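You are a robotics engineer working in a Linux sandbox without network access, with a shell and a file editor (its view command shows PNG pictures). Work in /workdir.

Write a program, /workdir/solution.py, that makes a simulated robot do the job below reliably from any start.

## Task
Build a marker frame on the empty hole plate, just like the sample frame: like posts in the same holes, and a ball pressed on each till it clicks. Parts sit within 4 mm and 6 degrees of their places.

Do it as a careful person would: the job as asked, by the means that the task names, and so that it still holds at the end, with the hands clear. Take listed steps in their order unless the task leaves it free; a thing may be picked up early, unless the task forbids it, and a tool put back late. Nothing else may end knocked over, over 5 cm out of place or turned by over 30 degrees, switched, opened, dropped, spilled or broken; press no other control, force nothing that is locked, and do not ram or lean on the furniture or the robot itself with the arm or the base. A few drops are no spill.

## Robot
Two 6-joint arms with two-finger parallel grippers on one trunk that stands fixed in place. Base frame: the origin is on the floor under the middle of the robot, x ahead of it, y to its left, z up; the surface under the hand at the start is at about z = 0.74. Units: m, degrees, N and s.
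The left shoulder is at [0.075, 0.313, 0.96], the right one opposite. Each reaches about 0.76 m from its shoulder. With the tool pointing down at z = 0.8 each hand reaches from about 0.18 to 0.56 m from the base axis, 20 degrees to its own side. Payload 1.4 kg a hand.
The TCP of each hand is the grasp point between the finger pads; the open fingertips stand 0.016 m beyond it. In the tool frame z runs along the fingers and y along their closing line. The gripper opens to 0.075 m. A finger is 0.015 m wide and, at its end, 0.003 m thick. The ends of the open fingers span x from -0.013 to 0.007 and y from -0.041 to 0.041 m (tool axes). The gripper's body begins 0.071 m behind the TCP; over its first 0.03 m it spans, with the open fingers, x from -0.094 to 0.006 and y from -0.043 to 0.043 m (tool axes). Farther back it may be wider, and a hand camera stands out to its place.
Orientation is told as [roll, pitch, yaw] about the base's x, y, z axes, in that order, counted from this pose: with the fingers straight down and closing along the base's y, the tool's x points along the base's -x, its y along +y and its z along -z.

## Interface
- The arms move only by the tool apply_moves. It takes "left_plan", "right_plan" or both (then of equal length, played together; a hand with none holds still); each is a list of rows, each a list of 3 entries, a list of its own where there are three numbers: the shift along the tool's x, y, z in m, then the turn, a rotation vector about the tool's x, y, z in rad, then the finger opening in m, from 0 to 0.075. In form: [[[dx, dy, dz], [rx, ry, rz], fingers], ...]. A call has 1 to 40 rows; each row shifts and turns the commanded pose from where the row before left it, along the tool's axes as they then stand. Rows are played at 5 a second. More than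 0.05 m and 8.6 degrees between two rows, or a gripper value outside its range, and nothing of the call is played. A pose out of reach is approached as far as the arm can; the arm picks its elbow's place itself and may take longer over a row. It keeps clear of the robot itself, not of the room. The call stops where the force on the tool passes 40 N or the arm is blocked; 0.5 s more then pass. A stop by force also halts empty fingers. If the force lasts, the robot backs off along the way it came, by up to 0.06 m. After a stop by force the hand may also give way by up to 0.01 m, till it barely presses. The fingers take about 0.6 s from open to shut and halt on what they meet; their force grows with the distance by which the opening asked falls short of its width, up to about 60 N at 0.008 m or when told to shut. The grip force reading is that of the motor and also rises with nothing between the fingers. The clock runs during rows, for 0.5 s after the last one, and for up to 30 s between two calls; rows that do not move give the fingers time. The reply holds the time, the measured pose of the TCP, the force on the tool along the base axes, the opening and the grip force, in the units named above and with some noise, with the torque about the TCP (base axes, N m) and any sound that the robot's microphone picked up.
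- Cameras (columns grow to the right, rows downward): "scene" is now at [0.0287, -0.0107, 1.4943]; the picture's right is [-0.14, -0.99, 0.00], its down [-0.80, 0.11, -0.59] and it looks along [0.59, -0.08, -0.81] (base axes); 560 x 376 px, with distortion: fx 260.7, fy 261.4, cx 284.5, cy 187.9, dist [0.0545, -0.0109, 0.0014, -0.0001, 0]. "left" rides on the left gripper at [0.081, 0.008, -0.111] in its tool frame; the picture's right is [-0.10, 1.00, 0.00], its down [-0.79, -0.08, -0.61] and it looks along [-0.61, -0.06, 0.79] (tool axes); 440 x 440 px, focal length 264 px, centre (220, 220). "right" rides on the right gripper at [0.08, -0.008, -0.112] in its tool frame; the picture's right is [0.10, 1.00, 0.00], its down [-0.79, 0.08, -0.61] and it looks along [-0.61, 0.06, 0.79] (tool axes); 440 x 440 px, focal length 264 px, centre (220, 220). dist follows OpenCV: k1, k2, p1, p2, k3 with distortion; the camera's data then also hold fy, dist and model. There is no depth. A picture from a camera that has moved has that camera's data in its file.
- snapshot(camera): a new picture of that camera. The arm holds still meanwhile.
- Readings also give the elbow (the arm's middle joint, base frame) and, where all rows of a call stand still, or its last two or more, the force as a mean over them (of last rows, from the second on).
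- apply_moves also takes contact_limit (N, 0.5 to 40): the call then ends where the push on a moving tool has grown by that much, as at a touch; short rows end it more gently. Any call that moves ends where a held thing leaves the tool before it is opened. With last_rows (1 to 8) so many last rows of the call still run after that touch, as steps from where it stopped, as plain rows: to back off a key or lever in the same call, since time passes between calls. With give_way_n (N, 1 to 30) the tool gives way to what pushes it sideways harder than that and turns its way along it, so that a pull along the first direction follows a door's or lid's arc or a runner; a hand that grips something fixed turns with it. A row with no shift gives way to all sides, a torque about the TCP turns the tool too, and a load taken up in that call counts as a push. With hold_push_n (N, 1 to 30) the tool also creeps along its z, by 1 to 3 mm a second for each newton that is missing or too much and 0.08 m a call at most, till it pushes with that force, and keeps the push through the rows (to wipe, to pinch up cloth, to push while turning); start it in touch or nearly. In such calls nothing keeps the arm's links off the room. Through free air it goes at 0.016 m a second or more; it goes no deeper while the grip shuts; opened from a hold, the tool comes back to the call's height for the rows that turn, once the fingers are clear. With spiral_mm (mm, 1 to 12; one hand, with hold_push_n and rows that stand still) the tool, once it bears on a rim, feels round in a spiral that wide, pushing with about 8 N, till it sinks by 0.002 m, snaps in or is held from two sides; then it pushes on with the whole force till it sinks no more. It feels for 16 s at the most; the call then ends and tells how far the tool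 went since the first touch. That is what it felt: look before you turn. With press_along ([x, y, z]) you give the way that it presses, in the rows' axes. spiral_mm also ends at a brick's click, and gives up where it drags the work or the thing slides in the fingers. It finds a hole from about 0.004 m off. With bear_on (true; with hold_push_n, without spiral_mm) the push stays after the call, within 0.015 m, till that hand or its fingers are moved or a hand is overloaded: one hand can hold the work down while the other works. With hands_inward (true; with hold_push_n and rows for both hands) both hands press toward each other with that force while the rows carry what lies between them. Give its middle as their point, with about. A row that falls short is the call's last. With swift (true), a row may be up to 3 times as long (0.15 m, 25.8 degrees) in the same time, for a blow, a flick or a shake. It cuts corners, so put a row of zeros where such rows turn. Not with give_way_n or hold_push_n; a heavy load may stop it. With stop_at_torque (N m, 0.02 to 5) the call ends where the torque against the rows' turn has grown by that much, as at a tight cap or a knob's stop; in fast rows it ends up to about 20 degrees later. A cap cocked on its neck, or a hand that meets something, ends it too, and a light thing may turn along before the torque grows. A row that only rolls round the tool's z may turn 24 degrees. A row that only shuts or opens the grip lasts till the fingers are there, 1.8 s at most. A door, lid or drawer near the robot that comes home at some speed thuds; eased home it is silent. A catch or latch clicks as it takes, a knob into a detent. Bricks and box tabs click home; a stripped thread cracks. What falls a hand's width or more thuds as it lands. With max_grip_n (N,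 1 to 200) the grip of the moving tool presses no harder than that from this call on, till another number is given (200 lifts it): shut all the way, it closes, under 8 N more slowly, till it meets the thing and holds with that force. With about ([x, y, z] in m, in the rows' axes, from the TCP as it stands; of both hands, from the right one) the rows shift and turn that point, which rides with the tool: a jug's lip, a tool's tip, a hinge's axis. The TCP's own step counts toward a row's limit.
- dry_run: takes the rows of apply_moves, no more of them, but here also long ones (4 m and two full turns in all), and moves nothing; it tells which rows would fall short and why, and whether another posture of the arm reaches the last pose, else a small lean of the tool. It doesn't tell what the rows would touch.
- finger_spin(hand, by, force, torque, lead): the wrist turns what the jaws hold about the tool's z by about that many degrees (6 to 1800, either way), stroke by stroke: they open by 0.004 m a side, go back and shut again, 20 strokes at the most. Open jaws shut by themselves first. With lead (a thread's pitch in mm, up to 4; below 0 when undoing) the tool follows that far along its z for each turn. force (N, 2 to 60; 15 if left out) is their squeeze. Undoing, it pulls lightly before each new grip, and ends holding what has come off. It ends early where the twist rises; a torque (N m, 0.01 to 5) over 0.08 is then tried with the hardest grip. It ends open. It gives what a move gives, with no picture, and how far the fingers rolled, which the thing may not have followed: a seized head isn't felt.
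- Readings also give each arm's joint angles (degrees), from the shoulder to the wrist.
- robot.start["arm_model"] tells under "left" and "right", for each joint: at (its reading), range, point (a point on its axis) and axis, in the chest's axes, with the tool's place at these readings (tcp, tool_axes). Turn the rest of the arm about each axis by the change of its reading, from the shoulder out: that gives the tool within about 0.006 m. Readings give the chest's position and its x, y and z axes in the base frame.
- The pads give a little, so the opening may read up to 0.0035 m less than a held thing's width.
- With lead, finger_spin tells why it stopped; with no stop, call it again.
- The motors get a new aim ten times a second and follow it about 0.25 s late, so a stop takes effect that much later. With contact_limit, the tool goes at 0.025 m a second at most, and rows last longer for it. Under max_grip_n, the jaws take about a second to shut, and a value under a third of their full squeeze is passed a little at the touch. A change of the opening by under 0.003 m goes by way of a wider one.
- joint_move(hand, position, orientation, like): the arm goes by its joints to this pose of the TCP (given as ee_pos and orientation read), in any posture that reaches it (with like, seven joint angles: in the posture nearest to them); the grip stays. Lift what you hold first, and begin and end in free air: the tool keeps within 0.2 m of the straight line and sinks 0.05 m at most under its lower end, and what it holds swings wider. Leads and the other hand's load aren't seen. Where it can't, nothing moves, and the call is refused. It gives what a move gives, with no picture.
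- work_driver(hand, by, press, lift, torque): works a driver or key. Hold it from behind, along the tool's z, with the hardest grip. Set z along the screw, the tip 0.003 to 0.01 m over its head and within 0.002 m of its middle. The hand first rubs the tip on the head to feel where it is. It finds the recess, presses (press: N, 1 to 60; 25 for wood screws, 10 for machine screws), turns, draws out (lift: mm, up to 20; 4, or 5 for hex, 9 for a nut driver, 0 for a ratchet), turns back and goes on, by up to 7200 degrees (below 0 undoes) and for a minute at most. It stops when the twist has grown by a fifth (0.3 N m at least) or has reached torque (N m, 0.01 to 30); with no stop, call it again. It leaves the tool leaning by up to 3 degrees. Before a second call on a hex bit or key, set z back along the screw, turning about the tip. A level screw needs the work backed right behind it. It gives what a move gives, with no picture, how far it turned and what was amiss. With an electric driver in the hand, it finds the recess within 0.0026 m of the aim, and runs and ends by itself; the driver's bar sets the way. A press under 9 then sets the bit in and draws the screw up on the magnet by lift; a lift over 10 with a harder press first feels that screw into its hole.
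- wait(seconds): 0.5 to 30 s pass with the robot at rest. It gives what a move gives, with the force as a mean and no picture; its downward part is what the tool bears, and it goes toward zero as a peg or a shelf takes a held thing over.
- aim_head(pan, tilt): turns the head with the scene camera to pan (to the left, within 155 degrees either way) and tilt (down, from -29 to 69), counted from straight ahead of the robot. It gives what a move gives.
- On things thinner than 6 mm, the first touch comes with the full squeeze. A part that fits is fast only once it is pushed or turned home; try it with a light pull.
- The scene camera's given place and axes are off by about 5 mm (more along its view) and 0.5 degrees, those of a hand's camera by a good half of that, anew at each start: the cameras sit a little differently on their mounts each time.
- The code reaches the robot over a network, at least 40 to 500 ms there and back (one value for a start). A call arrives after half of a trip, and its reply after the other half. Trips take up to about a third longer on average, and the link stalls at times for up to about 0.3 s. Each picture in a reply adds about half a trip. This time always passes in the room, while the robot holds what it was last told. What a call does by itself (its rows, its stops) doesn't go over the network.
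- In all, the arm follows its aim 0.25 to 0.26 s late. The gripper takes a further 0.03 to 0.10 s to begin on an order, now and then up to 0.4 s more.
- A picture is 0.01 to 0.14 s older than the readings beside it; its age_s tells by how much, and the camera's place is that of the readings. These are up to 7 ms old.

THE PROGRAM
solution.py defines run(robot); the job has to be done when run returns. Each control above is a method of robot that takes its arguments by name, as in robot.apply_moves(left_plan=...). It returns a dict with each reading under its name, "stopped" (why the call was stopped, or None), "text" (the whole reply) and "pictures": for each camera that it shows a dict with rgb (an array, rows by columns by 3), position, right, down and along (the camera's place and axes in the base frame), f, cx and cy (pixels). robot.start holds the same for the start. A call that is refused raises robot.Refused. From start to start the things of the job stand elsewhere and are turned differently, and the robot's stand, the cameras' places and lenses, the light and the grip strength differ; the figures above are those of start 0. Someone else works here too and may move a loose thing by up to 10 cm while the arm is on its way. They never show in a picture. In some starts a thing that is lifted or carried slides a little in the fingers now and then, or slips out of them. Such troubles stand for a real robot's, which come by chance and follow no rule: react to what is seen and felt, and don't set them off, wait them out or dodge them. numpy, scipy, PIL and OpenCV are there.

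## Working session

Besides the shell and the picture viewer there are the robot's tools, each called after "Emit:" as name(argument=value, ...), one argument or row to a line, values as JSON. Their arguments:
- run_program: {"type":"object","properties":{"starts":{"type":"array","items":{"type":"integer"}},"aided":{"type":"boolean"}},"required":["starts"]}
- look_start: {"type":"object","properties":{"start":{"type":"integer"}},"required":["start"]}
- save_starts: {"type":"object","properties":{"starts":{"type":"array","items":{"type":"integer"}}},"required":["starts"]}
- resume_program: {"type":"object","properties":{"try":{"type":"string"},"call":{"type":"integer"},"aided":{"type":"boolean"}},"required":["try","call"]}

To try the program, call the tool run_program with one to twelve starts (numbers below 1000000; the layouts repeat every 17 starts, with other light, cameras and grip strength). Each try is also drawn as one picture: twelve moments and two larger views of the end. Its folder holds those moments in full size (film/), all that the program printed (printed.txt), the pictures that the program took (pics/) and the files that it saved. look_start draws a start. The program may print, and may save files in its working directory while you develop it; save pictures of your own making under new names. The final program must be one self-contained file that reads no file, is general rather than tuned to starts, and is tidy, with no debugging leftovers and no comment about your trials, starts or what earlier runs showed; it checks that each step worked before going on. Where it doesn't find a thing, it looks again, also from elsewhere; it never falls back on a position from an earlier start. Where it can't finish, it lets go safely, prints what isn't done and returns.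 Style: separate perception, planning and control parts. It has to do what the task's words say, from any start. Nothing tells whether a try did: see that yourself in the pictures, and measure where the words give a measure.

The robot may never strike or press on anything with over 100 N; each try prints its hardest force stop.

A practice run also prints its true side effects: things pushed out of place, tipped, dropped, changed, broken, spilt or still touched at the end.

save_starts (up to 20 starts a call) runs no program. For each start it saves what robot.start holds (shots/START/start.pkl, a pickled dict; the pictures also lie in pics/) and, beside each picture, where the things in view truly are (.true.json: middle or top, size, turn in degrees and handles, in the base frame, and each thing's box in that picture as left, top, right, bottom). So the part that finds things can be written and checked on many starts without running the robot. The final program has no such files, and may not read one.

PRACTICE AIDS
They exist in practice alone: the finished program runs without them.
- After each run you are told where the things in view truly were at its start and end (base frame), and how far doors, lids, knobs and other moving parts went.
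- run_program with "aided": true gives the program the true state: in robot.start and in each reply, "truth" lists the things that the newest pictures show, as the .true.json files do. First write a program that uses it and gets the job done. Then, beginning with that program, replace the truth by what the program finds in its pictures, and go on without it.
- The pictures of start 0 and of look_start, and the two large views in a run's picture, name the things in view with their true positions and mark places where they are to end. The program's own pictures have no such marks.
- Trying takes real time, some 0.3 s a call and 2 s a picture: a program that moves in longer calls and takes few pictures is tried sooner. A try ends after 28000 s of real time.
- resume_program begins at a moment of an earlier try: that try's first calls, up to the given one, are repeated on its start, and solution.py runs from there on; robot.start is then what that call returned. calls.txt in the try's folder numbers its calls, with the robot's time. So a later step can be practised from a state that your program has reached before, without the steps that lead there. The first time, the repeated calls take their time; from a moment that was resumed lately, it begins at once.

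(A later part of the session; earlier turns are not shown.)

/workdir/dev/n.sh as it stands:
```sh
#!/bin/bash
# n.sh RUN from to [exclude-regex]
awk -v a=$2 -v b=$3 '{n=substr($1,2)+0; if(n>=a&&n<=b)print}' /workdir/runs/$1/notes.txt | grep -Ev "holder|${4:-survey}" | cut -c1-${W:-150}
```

Emit:
run_program(
  starts=[650,667,684],
  aided=true,
)

```text
start 650: the program ran to its end; ended at 2209 s after 1289 calls; force stops 0; side effects: none; picture: runs/040_start650/film.png
truly, at the start (base frame, m): hole plate middle [0.658, 0.059, 0.75], turned 95.0 degrees; short post middle [0.577, 0.273, 0.765], turned 83.0 degrees; short post middle [0.539, 0.286, 0.765], turned 159.0 degrees; medium post middle [0.425, 0.262, 0.779], turned -77.0 degrees; medium post middle [0.464, 0.314, 0.779], turned -77.0 degrees; long post middle [0.483, 0.232, 0.788], turned -77.0 degrees; long post middle [0.474, 0.273, 0.788], turned -77.0 degrees; marker ball middle [0.459, -0.132, 0.768], turned 74.0 degrees; marker ball middle [0.583, -0.235, 0.756], turned -31.0 degrees; marker ball middle [0.465, -0.004, 0.756], turned 177.0 degrees; marker ball middle [0.686, -0.18, 0.756], turned 92.0 degrees; marker ball middle [0.482, -0.224, 0.756], turned -28.0 degrees; marker ball middle [0.512, -0.267, 0.756], turned 97.0 degrees; post holder middle [0.449, 0.267, 0.75], turned -77.0 degrees
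truly, at the end (base frame, m): hole plate middle [0.636, 0.053, 0.75], turned 90.0 degrees; short post middle [0.682, -0.019, 0.77], turned -7.0 degrees; short post middle [0.682, 0.132, 0.77], turned 148.0 degrees; medium post middle [0.632, 0.032, 0.779], turned -93.0 degrees; medium post middle [0.582, 0.132, 0.779], turned -36.0 degrees; long post middle [0.582, 0.082, 0.788], turned -90.0 degrees; long post middle [0.582, -0.018, 0.788], turned -90.0 degrees; marker ball middle [0.632, 0.031, 0.82], turned 111.0 degrees; marker ball middle [0.582, 0.082, 0.838], turned 4.0 degrees; marker ball middle [0.582, 0.132, 0.82], turned -176.0 degrees; marker ball middle [0.582, -0.018, 0.838], turned 109.0 degrees; marker ball middle [0.683, 0.132, 0.802], turned 1.0 degrees; marker ball middle [0.395, -0.221, 0.756], turned 112.0 degrees; post holder middle [0.449, 0.267, 0.75], turned -77.0 degrees; ball holder middle [0.504, -0.121, 0.748], turned -85.0 degrees
[308] !! the ball at A1 has gone past its place
[1289] !! Not done: ball at A1.

start 667: the program ran to its end; ended at 1111 s after 600 calls; force stops 0; side effects: none; picture: runs/040_start667/film.png
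truly, at the start (base frame, m): hole plate middle [0.658, 0.059, 0.75], turned 95.0 degrees; short post middle [0.577, 0.273, 0.765], turned 83.0 degrees; short post middle [0.539, 0.286, 0.765], turned 159.0 degrees; medium post middle [0.425, 0.262, 0.779], turned -77.0 degrees; medium post middle [0.464, 0.314, 0.779], turned -77.0 degrees; long post middle [0.483, 0.232, 0.788], turned -77.0 degrees; long post middle [0.474, 0.273, 0.788], turned -77.0 degrees; marker ball middle [0.459, -0.132, 0.768], turned 74.0 degrees; marker ball middle [0.583, -0.235, 0.756], turned -31.0 degrees; marker ball middle [0.465, -0.004, 0.756], turned 177.0 degrees; marker ball middle [0.686, -0.18, 0.756], turned 92.0 degrees; marker ball middle [0.482, -0.224, 0.756], turned -28.0 degrees; marker ball middle [0.512, -0.267, 0.756], turned 97.0 degrees; post holder middle [0.449, 0.267, 0.75], turned -77.0 degrees; ball holder middle [0.503, -0.121, 0.748], turned -85.0 degrees
truly, at the end (base frame, m): hole plate middle [0.635, 0.052, 0.75], turned 90.0 degrees; short post middle [0.681, 0.131, 0.77], turned 61.0 degrees; short post middle [0.681, -0.019, 0.77], turned 169.0 degrees; medium post middle [0.631, 0.031, 0.779], turned -93.0 degrees; medium post middle [0.581, 0.131, 0.779], turned -35.0 degrees; long post middle [0.581, 0.081, 0.788], turned -90.0 degrees; long post middle [0.581, -0.019, 0.788], turned -89.0 degrees; marker ball middle [0.681, -0.02, 0.802], turned 98.0 degrees; marker ball middle [0.581, 0.081, 0.838], turned 4.0 degrees; marker ball middle [0.581, 0.131, 0.82], turned -176.0 degrees; marker ball middle [0.631, 0.031, 0.82], turned 104.0 degrees; marker ball middle [0.681, 0.131, 0.802], turned 8.0 degrees; marker ball middle [0.581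, -0.019, 0.838], turned 121.0 degrees; post holder middle [0.449, 0.267, 0.75], turned -77.0 degrees; ball holder middle [0.503, -0.121, 0.748], turned -85.0 degrees
[125] !! the plate is not where it was
[240] !! the left arm does not reach
[600] !! The frame is complete.

start 684: the program ran to its end; ended at 771 s after 488 calls; force stops 0; side effects: none; picture: runs/040_start684/film.png
truly, at the start (base frame, m): hole plate middle [0.658, 0.059, 0.75], turned 95.0 degrees; short post middle [0.578, 0.273, 0.765], turned 83.0 degrees; short post middle [0.539, 0.285, 0.765], turned 159.0 degrees; medium post middle [0.425, 0.261, 0.779], turned -77.0 degrees; medium post middle [0.464, 0.314, 0.779], turned -77.0 degrees; long post middle [0.483, 0.232, 0.788], turned -77.0 degrees; long post middle [0.474, 0.273, 0.788], turned -77.0 degrees; marker ball middle [0.459, -0.132, 0.768], turned 74.0 degrees; marker ball middle [0.583, -0.235, 0.756], turned -31.0 degrees; marker ball middle [0.465, -0.004, 0.756], turned 177.0 degrees; marker ball middle [0.482, -0.224, 0.756], turned -28.0 degrees; marker ball middle [0.512, -0.267, 0.756], turned 97.0 degrees; ball holder middle [0.503, -0.122, 0.748], turned -85.0 degrees; post holder middle [0.449, 0.267, 0.75], turned -77.0 degrees
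truly, at the end (base frame, m): hole plate middle [0.633, 0.05, 0.75], turned 90.0 degrees; short post middle [0.678, -0.022, 0.77], turned -6.0 degrees; short post middle [0.679, 0.129, 0.77], turned 149.0 degrees; medium post middle [0.629, 0.029, 0.779], turned -95.0 degrees; medium post middle [0.579, 0.129, 0.779], turned -35.0 degrees; long post middle [0.579, 0.079, 0.788], turned -94.0 degrees; long post middle [0.578, -0.021, 0.788], turned -77.0 degrees; marker ball middle [0.679, 0.129, 0.802], turned 110.0 degrees; marker ball middle [0.629, 0.029, 0.82], turned -8.0 degrees; marker ball middle [0.579, 0.129, 0.82], turned 178.0 degrees; marker ball middle [0.579, 0.079, 0.838], turned 116.0 degrees; marker ball middle [0.678, -0.022, 0.802], turned 8.0 degrees; marker ball middle [0.578, -0.021, 0.838], turned 121.0 degrees; post holder middle [0.449, 0.267, 0.75], turned -77.0 degrees; ball holder middle [0.503, -0.122, 0.748], turned -85.0 degrees
[488] !! The frame is complete.
```

```bash
cd /workdir; grep -E "MOVE|!!|SEARCH|SET DOWN|head shift" runs/040_start650/notes.txt | cut -c1-130
```

```text
[54] head shift [-0.68  6.85  0.  ] 
[55] MOVE 1 m@[431.  267.5 760. ] medium post at B2 42.00 3.71 True [-0.04 -0.02  0.  ] 
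[107] PLATE MOVED [14.28 17.77  0.  ] -6.61 
[107] MOVE 1 s@[584.9 278.4 755. ] short post at A1 51.00 22.65 True None 
[142] MOVE 1 m@[472.  319.5 760. ] medium post at D3 25.00 1.56 True None 
[168] MOVE 1 l@[479.5 277.5 760. ] long post at A3 39.00 2.41 True None 
[206] MOVE 1 l@[496. 241. 760.] long post at C3 30.00 1.00 True None 
[242] MOVE 1 s@[544.6 290.5 755. ] short post at D1 42.00 3.98 True None 
[275] MOVE 1 b@[ 459.3 -129.3  772. ] ball at A1 55.00 21.36 True None 
[308] !! the ball at A1 has gone past its place
[313]l SET DOWN b@[380. 140. 752.]ax[ 0.48 -0.84  0.26] 18.79 
[335] MOVE 1 b@[470.   2. 760.] ball at D3 25.00 1.45 True None 
[358] MOVE 1 b@[380. 140. 752.]ax[ 0.48 -0.84  0.26] ball at B2 48.16 19.37 False None 
[364]l SET DOWN b@[340.  40. 760.] 0.76 
[373] MOVE 1 b@[340.  40. 760.] ball at B2 42.00 3.90 True None 
[452] MOVE -1 b@[ 584.5 -230.   760. ] ball at C3 51.00 12.20 True None 
[513] MOVE 1 b@[ 484. -218.  760.] ball at D1 48.00 5.45 True None 
[540] MOVE -1 b@[ 688.5 -176.   760. ] ball at A3 45.00 4.98 True None 
[576] MOVE -1 b@[ 514.  -260.5  760. ] ball at A1 10.00 58.60 False None 
[585]r SET DOWN b@[ 460. -260.  760.] 966.26 
[594] MOVE -1 b@[ 460. -260.  760.] ball at A1 -5.00 58.28 False None 
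[600]r SET DOWN b@[ 460. -260.  760.] 965.69 
[609] MOVE -1 b@[ 460. -260.  760.] ball at A1 -5.00 58.28 False None 
[615]r SET DOWN b@[ 460. -260.  760.] 965.34 
[624] MOVE -1 b@[ 460. -260.  760.] ball at A1 -5.00 58.28 False None 
[630]r SET DOWN b@[ 460. -260.  760.] 965.51 
[639] MOVE -1 b@[ 460. -260.  760.] ball at A1 -5.00 58.28 False None 
[645]r SET DOWN b@[ 460. -260.  760.] 965.38 
[654] MOVE -1 b@[ 460. -260.  760.] ball at A1 -5.00 58.28 False None 
[660]r SET DOWN b@[ 460. -260.  760.] 965.39 
[669] MOVE -1 b@[ 460. -260.  760.] ball at A1 -5.00 58.28 False None 
[675]r SET DOWN b@[ 460. -260.  760.] 965.51 
[684] MOVE -1 b@[ 460. -260.  760.] ball at A1 -5.00 58.28 False None 
[690]r SET DOWN b@[ 460. -260.  760.] 965.61 
[699] MOVE -1 b@[ 460. -260.  760.] ball at A1 -5.00 58.28 False None 
[708]r SET DOWN b@[ 460. -260.  760.] 965.35 
[717] MOVE -1 b@[ 460. -260.  760.] ball at A1 -5.00 58.28 False None 
[725]r SET DOWN b@[ 460. -260.  760.] 965.55 
[734] MOVE -1 b@[ 460. -260.  760.] ball at A1 -5.00 58.28 False None 
[742]r SET DOWN b@[ 460. -260.  760.] 965.29 
[751] MOVE -1 b@[ 460. -260.  760.] ball at A1 -5.00 58.28 False None 
[761]r SET DOWN b@[ 460. -260.  760.] 965.29 
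[770] MOVE -1 b@[ 460. -260.  760.] ball at A1 -5.00 58.28 False None 
[776]r SET DOWN b@[ 460. -260.  760.] 965.77 
[785] MOVE -1 b@[ 460. -260.  760.] ball at A1 -5.00 58.28 False None 
[791]r SET DOWN b@[ 460. -260.  760.] 965.74 
[800] MOVE -1 b@[ 460. -260.  760.] ball at A1 -5.00 58.28 False None 
[806]r SET DOWN b@[ 460. -260.  760.] 965.72 
[815] MOVE -1 b@[ 460. -260.  760.] ball at A1 -5.00 58.28 False None 
[821]r SET DOWN b@[ 460. -260.  760.] 965.79 
[830] MOVE -1 b@[ 460. -260.  760.] ball at A1 -5.00 58.28 False None 
[838]r SET DOWN b@[ 460. -260.  760.] 965.88 
[847] MOVE -1 b@[ 460. -260.  760.] ball at A1 -5.00 58.28 False None 
[853]r SET DOWN b@[ 460. -260.  760.] 965.55 
[862] MOVE -1 b@[ 460. -260.  760.] ball at A1 -5.00 58.28 False None 
[870]r SET DOWN b@[ 460. -260.  760.] 965.29 
[879] MOVE -1 b@[ 460. -260.  760.] ball at A1 -5.00 58.28 False None 
[885]r SET DOWN b@[ 460. -260.  760.] 965.76 
[894] MOVE -1 b@[ 460. -260.  760.] ball at A1 -5.00 58.28 False None 
[900]r SET DOWN b@[ 360. -280.  760.] 965.64 
[909] MOVE -1 b@[ 360. -280.  760.] ball at A1 -10.00 58.28 False None 
[915]r SET DOWN b@[ 400. -220.  760.] 965.34 
[924] MOVE -1 b@[ 400. -220.  760.] ball at A1 -10.00 58.28 False None 
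[932]r SET DOWN b@[ 400. -220.  760.] 965.54 
[941] MOVE -1 b@[ 400. -220.  760.] ball at A1 -10.00 58.28 False None 
[947]r SET DOWN b@[ 400. -220.  760.] 965.40 
[956] MOVE -1 b@[ 400. -220.  760.] ball at A1 -10.00 58.28 False None 
[962]r SET DOWN b@[ 400. -220.  760.] 965.37 
[971] MOVE -1 b@[ 400. -220.  760.] ball at A1 -10.00 58.28 False None 
[977]r SET DOWN b@[ 400. -220.  760.] 965.41 
[986] MOVE -1 b@[ 400. -220.  760.] ball at A1 -10.00 58.28 False None 
[992]r SET DOWN b@[ 400. -220.  760.] 965.46 
[1001] MOVE -1 b@[ 400. -220.  760.] ball at A1 -10.00 58.28 False None 
[1007]r SET DOWN b@[ 400. -220.  760.] 965.54 
[1016] MOVE -1 b@[ 400. -220.  760.] ball at A1 -10.00 58.28 False None 
[1022]r SET DOWN b@[ 400. -220.  760.] 965.36 
[1031] MOVE -1 b@[ 400. -220.  760.] ball at A1 -10.00 58.28 False None 
[1037]r SET DOWN b@[ 400. -220.  760.] 965.45 
[1046] MOVE -1 b@[ 400. -220.  760.] ball at A1 -10.00 58.28 False None 
[1052]r SET DOWN b@[ 400. -220.  760.] 965.31 
[1061] MOVE -1 b@[ 400. -220.  760.] ball at A1 -10.00 58.28 False None 
[1067]r SET DOWN b@[ 400. -220.  760.] 965.29 
[1076] MOVE -1 b@[ 400. -220.  760.] ball at A1 -10.00 58.28 False None 
[1082]r SET DOWN b@[ 400. -220.  760.] 965.30 
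[1091] MOVE -1 b@[ 400. -220.  760.] ball at A1 -10.00 58.28 False None 
[1099]r SET DOWN b@[ 400. -220.  760.] 965.48 
[1108] MOVE -1 b@[ 400. -220.  760.] ball at A1 -10.00 58.28 False None 
[1116]r SET DOWN b@[ 400. -220.  760.] 965.50 
[1125] MOVE -1 b@[ 400. -220.  760.] ball at A1 -10.00 58.28 False None 
[1131]r SET DOWN b@[ 400. -220.  760.] 965.42 
[1140] MOVE -1 b@[ 400. -220.  760.] ball at A1 -10.00 58.28 False None 
[1146]r SET DOWN b@[ 400. -220.  760.] 965.58 
[1155] MOVE -1 b@[ 400. -220.  760.] ball at A1 -10.00 58.28 False None 
[1161]r SET DOWN b@[ 400. -220.  760.] 965.29 
[1170] MOVE -1 b@[ 400. -220.  760.] ball at A1 -10.00 58.28 False None 
[1176]r SET DOWN b@[ 360. -280.  760.] 965.58 
[1185] MOVE -1 b@[ 360. -280.  760.] ball at A1 -10.00 58.28 False None 
[1191]r SET DOWN b@[ 400. -220.  760.] 965.46 
[1200] MOVE -1 b@[ 400. -220.  760.] ball at A1 -10.00 58.28 False None 
[1206]r SET DOWN b@[ 400. -220.  760.] 965.30 
[1215] MOVE -1 b@[ 400. -220.  760.] ball at A1 -10.00 58.28 False None 
[1221]r SET DOWN b@[ 360. -280.  760.] 965.30 
[1230] MOVE -1 b@[ 360. -280.  760.] ball at A1 -10.00 58.28 False None 
[1236]r SET DOWN b@[ 400. -220.  760.] 965.51 
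[1245] MOVE -1 b@[ 400. -220.  760.] ball at A1 -10.00 58.28 False None 
[1251]r SET DOWN b@[ 400. -220.  760.] 965.30 
[1260] MOVE -1 b@[ 400. -220.  760.] ball at A1 -10.00 58.28 False None 
[1266]r SET DOWN b@[ 400. -220.  760.] 965.33 
[1275] MOVE -1 b@[ 400. -220.  760.] ball at A1 -10.00 58.28 False None 
[1281]r SET DOWN b@[ 400. -220.  760.] 965.35 
[1289] !! Not done: ball at A1.
```

```bash
cd /workdir; grep -E "drag" runs/040_start650/notes.txt | cut -c1-130 | tail -6;  W=200 dev/n.sh 040_start650 275 312
```

```text
[92]l drag [12.96 10.85  6.79] [ 3.56 -1.69  2.01  9.29 -6.97  3.55] [11.2  2.6 -1.4] 
[93]l drag [9.58 8.62 7.25] [ 3.98 -1.53  2.62  9.08 -7.88  3.89] [12.   2.1 -0.2] 
[94]l drag [6.16 7.1  7.33] [ 4.25 -0.91  2.35  9.25 -8.75  4.06] [12.1  4.1 -0.9] 
[95]l drag [5.46 6.54 7.03] [ 4.53 -0.43  2.26  9.35 -9.6   4.29] [10.1  5.2 -0.4] 
[96]l drag [ 9.06 12.15  7.78] [  5.21   0.16   1.92   9.99 -11.25   4.72] [-0.4  0.5 -0.9] 
[98]l drag [ 8.3  11.51  7.5 ] [  5.64   0.7    1.69  10.35 -12.92   5.  ] [-0.6  0.4 -0.9] 
[275] MOVE 1 b@[ 459.3 -129.3  772. ] ball at A1 55.00 21.36 True None 
[277] settle 770.63 3.44 1.37 margin 53.86 
[277] study 0.99 0.66 b@[ 465.2 -129.8  772. ] 
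[279]l at 0.66 b@[196.9 208.3 772. ] [ 271.07 -339.59   -1.49] 
[279]l steer [  9.08 -10.94   1.54] 
[280]l steer [ 8.08 -1.07  0.78] 
[281]l steer [-1.98 -2.41  0.6 ] 
[282]l steer [-2.71  0.49  1.16] 
[284]l at 0.75 b@[-5115.   6963.4   451. ] [ 5564.76 -7073.65   318.47] 
[284]l steer [-54.35  67.74   1.88] 
[285]l steer [-1.53 87.27  2.06] 
[286]l steer [ 6.52 73.69 -0.55] 
[287]l steer [13.92 58.36 -0.75] 
[289]l at 0.72 b@[ 463.9 -127.4  772. ] [ 1.85 -2.4  -0.85] 
[289]l steer [48.18 -1.72 -2.23] 
[290]l steer [-0.47 -9.93 -1.68] 
[291]l steer [-1.99 -1.1   0.21] 
[292]l at 0.70 b@[-3138.4  4444.9   671.5] [ 3602.53 -4573.71    98.88] 
[292]l steer [-3.89  2.41 -0.32] 
[293]l steer [-1.32  2.62 -0.13] 
[294]l steer [-0.41 -1.93 -0.28] 
[294] settle 770.38 3.11 1.62 margin 94.70 
[294]l gripping [-3.25 -0.23  4.05] [-0.81  0.01 -0.59] 
[295]l gripped  F=[-1. -0. -1.] w=22.7 
[298]l plate 3 [-0.33  0.26 -0.19] [ 0.03 -0.01 -0.01] 
[298] chi 0.57 
[298] refit 0.76 
[298]l held [-0.48  0.07 -0.25] size cue z -0.51 view 81.79 
[298] post 0.94 [-0.95  0.29 -0.03] 
[300]l plate 3 [-0.16 -0.16  0.07] [ 0.02 -0.07 -0.07] 
[300] chi 0.74 
[300] refit 0.67 
[300]l held [-0.02  0.02 -0.01] size cue z -0.46 view 81.92 
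[300] post 0.90 [-1.15  0.44 -0.06] 
[300]l steer [ 3.53 -2.92 -0.07] 
[301]l steer [ 3.31 -2.18  0.62] 
[302]l steer [2.81 0.56 0.69] 
[303]l steer [5.54 0.48 0.24] 
[304]l plate 3 [-0.39 -0.37 -0.31] [ 0.   -0.04 -0.05] 
[304] chi 1.22 
[304] refit 0.76 
[304]l held [-0. -0. -0.] size cue z -0.46 view 82.78 
[304] post 0.94 [-1.14  0.54 -0.05] 
[304]l steer [5.82 0.63 0.18] 
[304]       truth [('hole p', [0.636, 0.053, 0.75], 0), ('short ', [0.682, -0.018, 0.77], 0), ('marker', [0.682, -0.019, 0.817], 0)] thought [0.6867, -0.0142, 0.8208] 
[305]l dipped [-0.45  0.11 -2.54]  F=[-4.  0. -1.] w=22.7 
[306]l plate 4 [-1.11  0.14 -1.28] [ 0.12  0.08 -0.02] 
[306] refit 0.69 
[306]l held [0.03 0.02 0.02] size cue z -0.45 view 82.09 
[306] post 0.94 [-0.87  0.04 -0.03] 
[306]l gap [-0.23  0.5   7.65]  F=[-4.  0. -1.] w=22.7 
[307]l pushed 5 [-0.77  0.34 -8.79]  F=[ 1. -0.  6.] w=22.7 
[308]l plate not seen 
[308] refit 0.73 
[308]l held [-0.  0. -0.] size cue z -0.45 view 81.89 
[308] post 0.52 [-8.96  3.99 -0.03] 
[308]l gap [ 6.12 -3.25 -0.11]  F=[ 1. -0.  6.] w=22.7 
[308] !! the ball at A1 has gone past its place
```

```bash
cd /workdir; grep -n "^def \|^class \|    def " src/p2_see.py
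```

```text
8:def table_colour(rgb):
16:def camera_pose(picture):
21:def sample(image, pixels, outside=0.0):
32:class View:
35:    def __init__(self, picture, camera, table, tool=None, opening=None):
44:    def eye(self):
47:    def project(self, points):
59:    def rays(self, pixels):
64:    def at_height(self, points, z):
69:    def shows(self, points, margin=1.5 * MM):
83:    def likeness(self):
107:    def contrast(self):
116:class Chart:
119:    def __init__(self, view, low, high, cell, z):
128:    def draw(self, image):
131:    def read(self, drawing, points):
134:    def offsets(self, reach):
140:def contrast_filter(inside, outside):
148:def find_rectangles(chart, drawing, half, count, least):
166:def ring_response(view, chart):
173:def search_plate(view, guess, reach, swing):
204:def nudged(pose, change):
209:class PlateSight:
216:def table_share(view, plate):
222:def track_plate(view, guess, least_rings):
246:        def misfit(values):
260:def locate_plate(view, guess, least_rings, reach):
269:    def misfit(values):
284:def find_plates(view):
298:def find_table(view):
309:def find_holders(view):
321:def find_bulky_things(view):
348:def silhouette_scores(view, kind, middles, axes, likeness):
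363:    def mean_at(pattern):
371:def spot_part(view, kind, seed, reach, step, support, likeness):
379:    def best(axis, z, bonus=0.0):
391:def paint_out(view, likeness, part, grow):
400:def likeness_without(view, kind, known):
408:def spot_parts(view, kind, support, known):
430:def arc(centre, radius, toward, sideways, angles):
436:def cylinder_outline(eye, part, low, high, radius):
447:    def rim(height, far, angles, rim_radius=radius):
454:def outline(eye, part, viewpoint):
481:def clear_of_itself(eye, part, contrast, points):
493:def find_edges(view, contrast, pixels, normals, reach):
512:class Doubt:
518:def fit_part(view, guess, doubt, sideways=None, start=None, reaches=(4, 2.5, 1.5)):
526:    def placed(values):
552:        def gaps(trial):
557:        def misfit(trial):
566:def measure_resting(view, part):
576:def pinpoint(far_eye, far_point, near_eye, near_point):
584:def socket_votes(view, middle, plates):
610:def stud_end_first(view, post):
612:    def stub_width(end, outward):
626:def settle_ball(view, ball, votes, support, plates):
639:def perch(view, post, plates):
648:def study_part(view, guess, support, known, plates):
669:def refit_held(view, guess):
683:def find_post(view, guess, reach):
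690:def colour_cover(view, part):
703:def read_pattern(view, plate):
714:def find_loose_parts(view, support, known, plates, clutter):
733:def find_fingertip(view, sign):
753:def camera_shift(view):
770:class Calibration:
774:    def __init__(self):
779:    def reset(self):
784:    def believe(self, state, covariance):
789:    def _plate_of(state):
793:    def plate(self):
796:    def place_plate(self, pose, shift=10 * MM, swing=1.5 * DEG):
802:    def learn(self, side, q, tool, sight, movable):
810:        def misfit(state):
815:        def slopes(state):
```

```bash
cd /workdir; sed -n 58,70p src/p2_see.py; sed -n 510,700p src/p2_see.py
```

```text
    def rays(self, pixels):
        flat = ((pixels - self.centre) / self.focal).reshape(-1, 1, 2)
        flat = cv2.undistortPoints(flat, np.eye(3), self.distortion).reshape(pixels.shape)
        return unit(np.concatenate([flat, np.ones_like(flat[..., :1])], -1)) @ self.camera.rot.T

    def at_height(self, points, z):
        """Where the lines of sight through these points come to height z."""
        rays = points - self.eye
        return self.eye + rays * ((z - self.eye[Z]) / np.minimum(rays[..., Z], -1e-4))[..., None]

    def shows(self, points, margin=1.5 * MM):
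        """Whether points are in the picture and not behind the hand."""

@dataclass(frozen=True)
class Doubt:
    """How far a guess may be off: across, sideways and along its axis, and in two leans."""
    shift: tuple
    lean: tuple


def fit_part(view, guess, doubt, sideways=None, start=None, reaches=(4, 2.5, 1.5)):
    """Fit a part's outline to the picture.  Returns it and the share of edges that agree."""
    sideways = across(guess.axis)[0] if sideways is None else sideways
    forth = unit(np.cross(sideways, guess.axis))
    frame = np.array([forth, np.cross(guess.axis, forth), guess.axis])
    shift, lean = np.array(doubt.shift), np.array(doubt.lean)
    viewpoint = dot(view.eye - guess.origin, guess.axis)

    def placed(values):
        return Part(guess.kind, guess.origin + (values[:3] * shift) @ frame,
                    unit(guess.axis + (values[3:5] * lean) @ frame[:2]))

    values = np.zeros(6)
    if start is not None:
        values[:3] = frame @ (start.origin - guess.origin) / shift
        values[3:5] = frame[:2] @ start.axis / max(dot(start.axis, guess.axis), 0.3) / lean
    for reach in reaches:
        part = placed(values)
        seen, normals, usable, found = [], [], [], []
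        for contrast, points, tangents, inner in outline(view.eye, part, viewpoint):
            pixels = view.project(points)
            normal = unit((view.project(points + 1e-4 * tangents) - pixels)[:, ::-1] * [1, -1])
            normal *= np.sign(dot(normal, pixels - view.project(inner)))[:, None]
            offset, there = find_edges(view, contrast, pixels, normal, reach)
            seen.append(pixels + normal * offset[:, None])
            normals.append(normal)
            found.append(there)
            shown = view.shows(points, 1.2 * MM) & clear_of_itself(view.eye, part, contrast, points)
            usable.append(shown & (there | (contrast != "dark")))
        seen, normals, usable, found = map(np.concatenate, (seen, normals, usable, found))
        good = usable & found
        if good.sum() < 6:
            return guess, 0.0

        def gaps(trial):
            points = np.vstack([piece[1] for piece in outline(view.eye, placed(trial), viewpoint)])
            fringe = 0.15 * trial[5] - GLOW if guess.kind is BALL else COLOUR_FRINGE + 0.3 * trial[5]
            return dot(view.project(points[good]) - seen[good], normals[good]) - fringe

        def misfit(trial):
            gap = gaps(trial)
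            softened = gap / (1 + (gap / (0.35 * reach)) ** 2) ** 0.4
            return np.concatenate([softened / (0.2 * np.sqrt(good.sum() / 8)), trial])

        values = least_squares(misfit, values, diff_step=None, method="lm").x
    return placed(values), np.sum(np.abs(gaps(values)) < 0.7) / usable.sum()


def measure_resting(view, part):
    """Refine a part that stands or lies at a known height; also tells how well it fits."""
    if part.upright:
        fitted, agreement = fit_part(view, part, Doubt((4 * MM, 4 * MM, 3 * MM), (0.1 * DEG, 0.1 * DEG)))
    else:
        fitted, agreement = fit_part(view, part, Doubt((3 * MM, 4 * MM, 4 * MM), (0.1 * DEG, 8 * DEG)),
                                     unit(np.cross(UP, part.axis)))
    return replace(part, origin=view.at_height(fitted.origin, part.origin[Z]), axis=fitted.axis), agreement


def pinpoint(far_eye, far_point, near_eye, near_point):
    """The point on the near line of sight that best suits the far one and the height given."""
    far_ray, near_ray = unit(far_point - far_eye), unit(near_point - near_eye)
    slopes = np.r_[np.cross(far_ray, near_ray) / (0.7 * MM), near_ray[Z] / (0.9 * MM)]
    misses = np.r_[np.cross(far_ray, far_point - near_point) / (0.7 * MM), 0]
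    return near_point + near_ray * (slopes @ misses) / (slopes @ slopes)


def socket_votes(view, middle, plates):
    """For each of BALL_AXES, how well the black round a ball suits a socket that points so."""
    ray = unit(middle - view.eye)
    plane = np.array(across(ray))
    offsets = grid_of(*[spread(23 * MM, 1 * MM)] * 2)
    points = middle + offsets @ plane
    known = view.shows(points)
    on_ball = norm(offsets) < BALL.radius
    for plate in plates:
        for z in (TABLE_Z, PLATE_Z):
            known &= on_ball | ~covers(plate_middle(plate), PLATE_HALF, view.at_height(points, z), 3 * MM)
    r, g, b = sample(view.rgb, view.project(points)).T
    light = (r + g + b) / 3
    black = (ramp(light / max(np.percentile(light[on_ball], 80), 0.05), 0.47, 0.18)
             * ramp((g - (r + b) / 2) / np.maximum(light, 0.25), 0.21, 0.1))

    pointing = -BALL_AXES @ plane.T
    sine, cosine = norm(pointing)[:, None], (BALL_AXES @ ray)[:, None]
    along = unit(pointing) @ offsets.T
    aside = (unit(pointing)[:, ::-1] * [1, -1]) @ offsets.T
    bulge = np.abs(cosine) * np.sqrt(np.maximum(SOCKET_RADIUS ** 2 - aside ** 2, 0))
    socket = ((np.abs(aside) < SOCKET_RADIUS) & (along > 10 * MM * sine - bulge)
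              & (along < BALL.below * sine + bulge) & (~on_ball | (cosine > 0)))
    return socket @ ((black - 0.33) * known) + 9 * (BALL_TILTS <= LYING_BALL_TILT)


def stud_end_first(view, post):
    """Turn a lying post's axis so that it runs from the broad foot to the thin stud."""
    def stub_width(end, outward):
        sideways = unit(np.cross(outward, end - view.eye))
        along, aside = np.meshgrid(np.linspace(7, 14, 8) * MM, spread(9 * MM, 0.5 * MM))
        points = end + along[..., None] * outward + aside[..., None] * sideways
        colours = sample(view.contrast["any"], view.project(points))
        ground = np.linspace(colours[:3].mean(0), colours[-3:].mean(0), len(colours))
        return np.mean(np.minimum(norm(colours - ground), 0.15) * (np.abs(aside) < 4.5 * MM))

    top = post.at(post.kind.body)
    if stub_width(post.origin, -post.axis) >= stub_width(top, post.axis):
        return post
    return Part(post.kind, top, -post.axis)


def settle_ball(view, ball, votes, support, plates):
    """Tell from a ball's size and socket, and from earlier votes, what it rests on and how."""
    middle = fit_part(view, ball, Doubt((15 * MM,) * 3, (0.1 * DEG,) * 2))[0].origin
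    floors = np.array([support(point) for point in middle + 12 * MM * heading(np.arange(8) * 45 * DEG)])
    standing, lying = (min(floors + lift - middle[Z], key=abs) for lift in (BALL.below, BALL.radius))
    odds = min((lying / (3.5 * MM)) ** 2, 4) - min((standing / (3.5 * MM)) ** 2, 4)
    votes = votes + socket_votes(view, middle, plates) + 2.5 * odds * (BALL_TILTS == 0)
    miss = lying if votes.argmax() else standing
    height = middle[Z] + miss * (miss > -5 * MM)
    note(None, "settle", middle[Z] / MM, odds, miss / MM, "margin", votes[0] - votes[1:].max())  # dbg
    return Part(BALL, view.at_height(middle, height), BALL_AXES[votes.argmax()], votes)


def perch(view, post, plates):
    """A post that stands on a plate, but not in a hole, has its foot on the plate's top."""
    for plate in plates:
        if (covers(plate_middle(plate), PLATE_HALF, post.origin)
                and norm(plate.place(HOLES) - post.origin).min() > 5 * MM):
            return replace(post, origin=view.at_height(post.origin, PLATE_Z + post.kind.below))
    return post


def study_part(view, guess, support, known, plates):
    """Find a part near a guess in a hand camera's picture, and how it stands or lies."""
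    kind = guess.kind
    likeness = likeness_without(view, kind, known)
    floor = (lambda _: guess.origin[Z] - BALL.below) if kind is BALL else support
    seed = spot_part(view, kind, guess.middle, 22 * MM, 1.5 * MM, floor, likeness)[0][1].middle
    options = [(0.0, None)]
    for score, part in spot_part(view, kind, seed, 5 * MM, 0.6 * MM, floor, likeness):
        if score > 0.45:
            if kind is BALL:
                unmoved = norm(part.origin - guess.origin) < 13 * MM
                part = settle_ball(view, part, unmoved * guess.votes, support, plates)
            else:
                part = perch(view, part, plates) if part.upright else stud_end_first(view, part)
            part, agreement = measure_resting(view, part)
            note(None, "study", score, agreement, part)  # dbg
            if agreement > 0.35:
                options.append((score + 2 * agreement, part))
    return max(options, key=score_of)[1]


def refit_held(view, guess):
    """The held part as the picture shows it, also if it has slid; None if it is not there."""
    sideways = view.tool.rot[:, Y]
    part, agreement = fit_part(view, guess, Doubt((3 * MM, 1 * MM, 3 * MM), (1 * DEG, 0.5 * DEG)), sideways)
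    if agreement < 0.5:
        slide = unit(np.cross(sideways, guess.origin - view.eye))
        starts = [replace(guess, origin=guess.origin + way * slide) for way in spread(9 * MM, 3 * MM)]
        part, agreement = max((fit_part(view, guess, Doubt((6 * MM, 1 * MM, 6 * MM), (4 * DEG, 0.5 * DEG)),
                                        sideways, start) for start in starts), key=lambda fit: fit[1])
        note(None, "WIDE REFIT", agreement, (part.origin - guess.origin) / MM, angle_between(part.axis, guess.axis) / DEG)  # dbg
    note(None, "refit", agreement)  # dbg
    return part if agreement > 0.4 else None


def find_post(view, guess, reach):
    """A post in its hole, which may lean a little; None if it does not show there."""
    post, agreement = fit_part(view, guess, Doubt((reach, reach, 0.05 * MM), (1.5 * DEG, 1.5 * DEG)))
    note(None, "post", agreement, (post.at(post.kind.body) - guess.at(post.kind.body)) / MM)  # dbg
    return post if agreement > 0.25 else None


def colour_cover(view, part):
    """The share of a post's body or a ball that shows its colour; NaN if it is hidden."""
    ray = unit(part.middle - view.eye)
    sideways = unit(np.cross(part.axis, ray)) * part.kind.radius
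    lengthwise = np.cross(ray, sideways) if part.kind is BALL else part.axis * part.kind.body / 2
    pattern = grid_of(np.linspace(-0.7, 0.7, 7), [-0.4, 0, 0.4])
    points = part.middle + pattern @ np.array([lengthwise, sideways])
    shown = view.shows(points)
    if shown.mean() < 0.6:
        return np.nan
    return sample(view.likeness[part.kind.colour], view.project(points[shown])).mean()
```

```bash
cd /workdir; for f in runs/0[34]*/notes.txt; do grep -B9 "gone past" $f | grep -E "gap|pushed|dipped|gone past|not seen" | cut -c1-90 | sed "s|^|$(echo $f | cut -d/ -f2) |"; done | tail -70
```

```text
038_start599 [162]l gap [ 4.56 -1.45 14.91]  F=[ 0. -0.  1.] w=11.5 
038_start599 [163]l pushed 5 [ 4.4   0.41 -5.28]  F=[-3.  1. 10.] w=11.5 
038_start599 [164]l plate not seen 
038_start599 [164]l gap [5.05 0.52 9.33]  F=[-3.  1. 10.] w=11.5 
038_start599 [164] !! the medium post at B2 has gone past its place
040_start650 [306]l gap [-0.23  0.5   7.65]  F=[-4.  0. -1.] w=22.7 
040_start650 [307]l pushed 5 [-0.77  0.34 -8.79]  F=[ 1. -0.  6.] w=22.7 
040_start650 [308]l plate not seen 
040_start650 [308]l gap [ 6.12 -3.25 -0.11]  F=[ 1. -0.  6.] w=22.7 
040_start650 [308] !! the ball at A1 has gone past its place
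```

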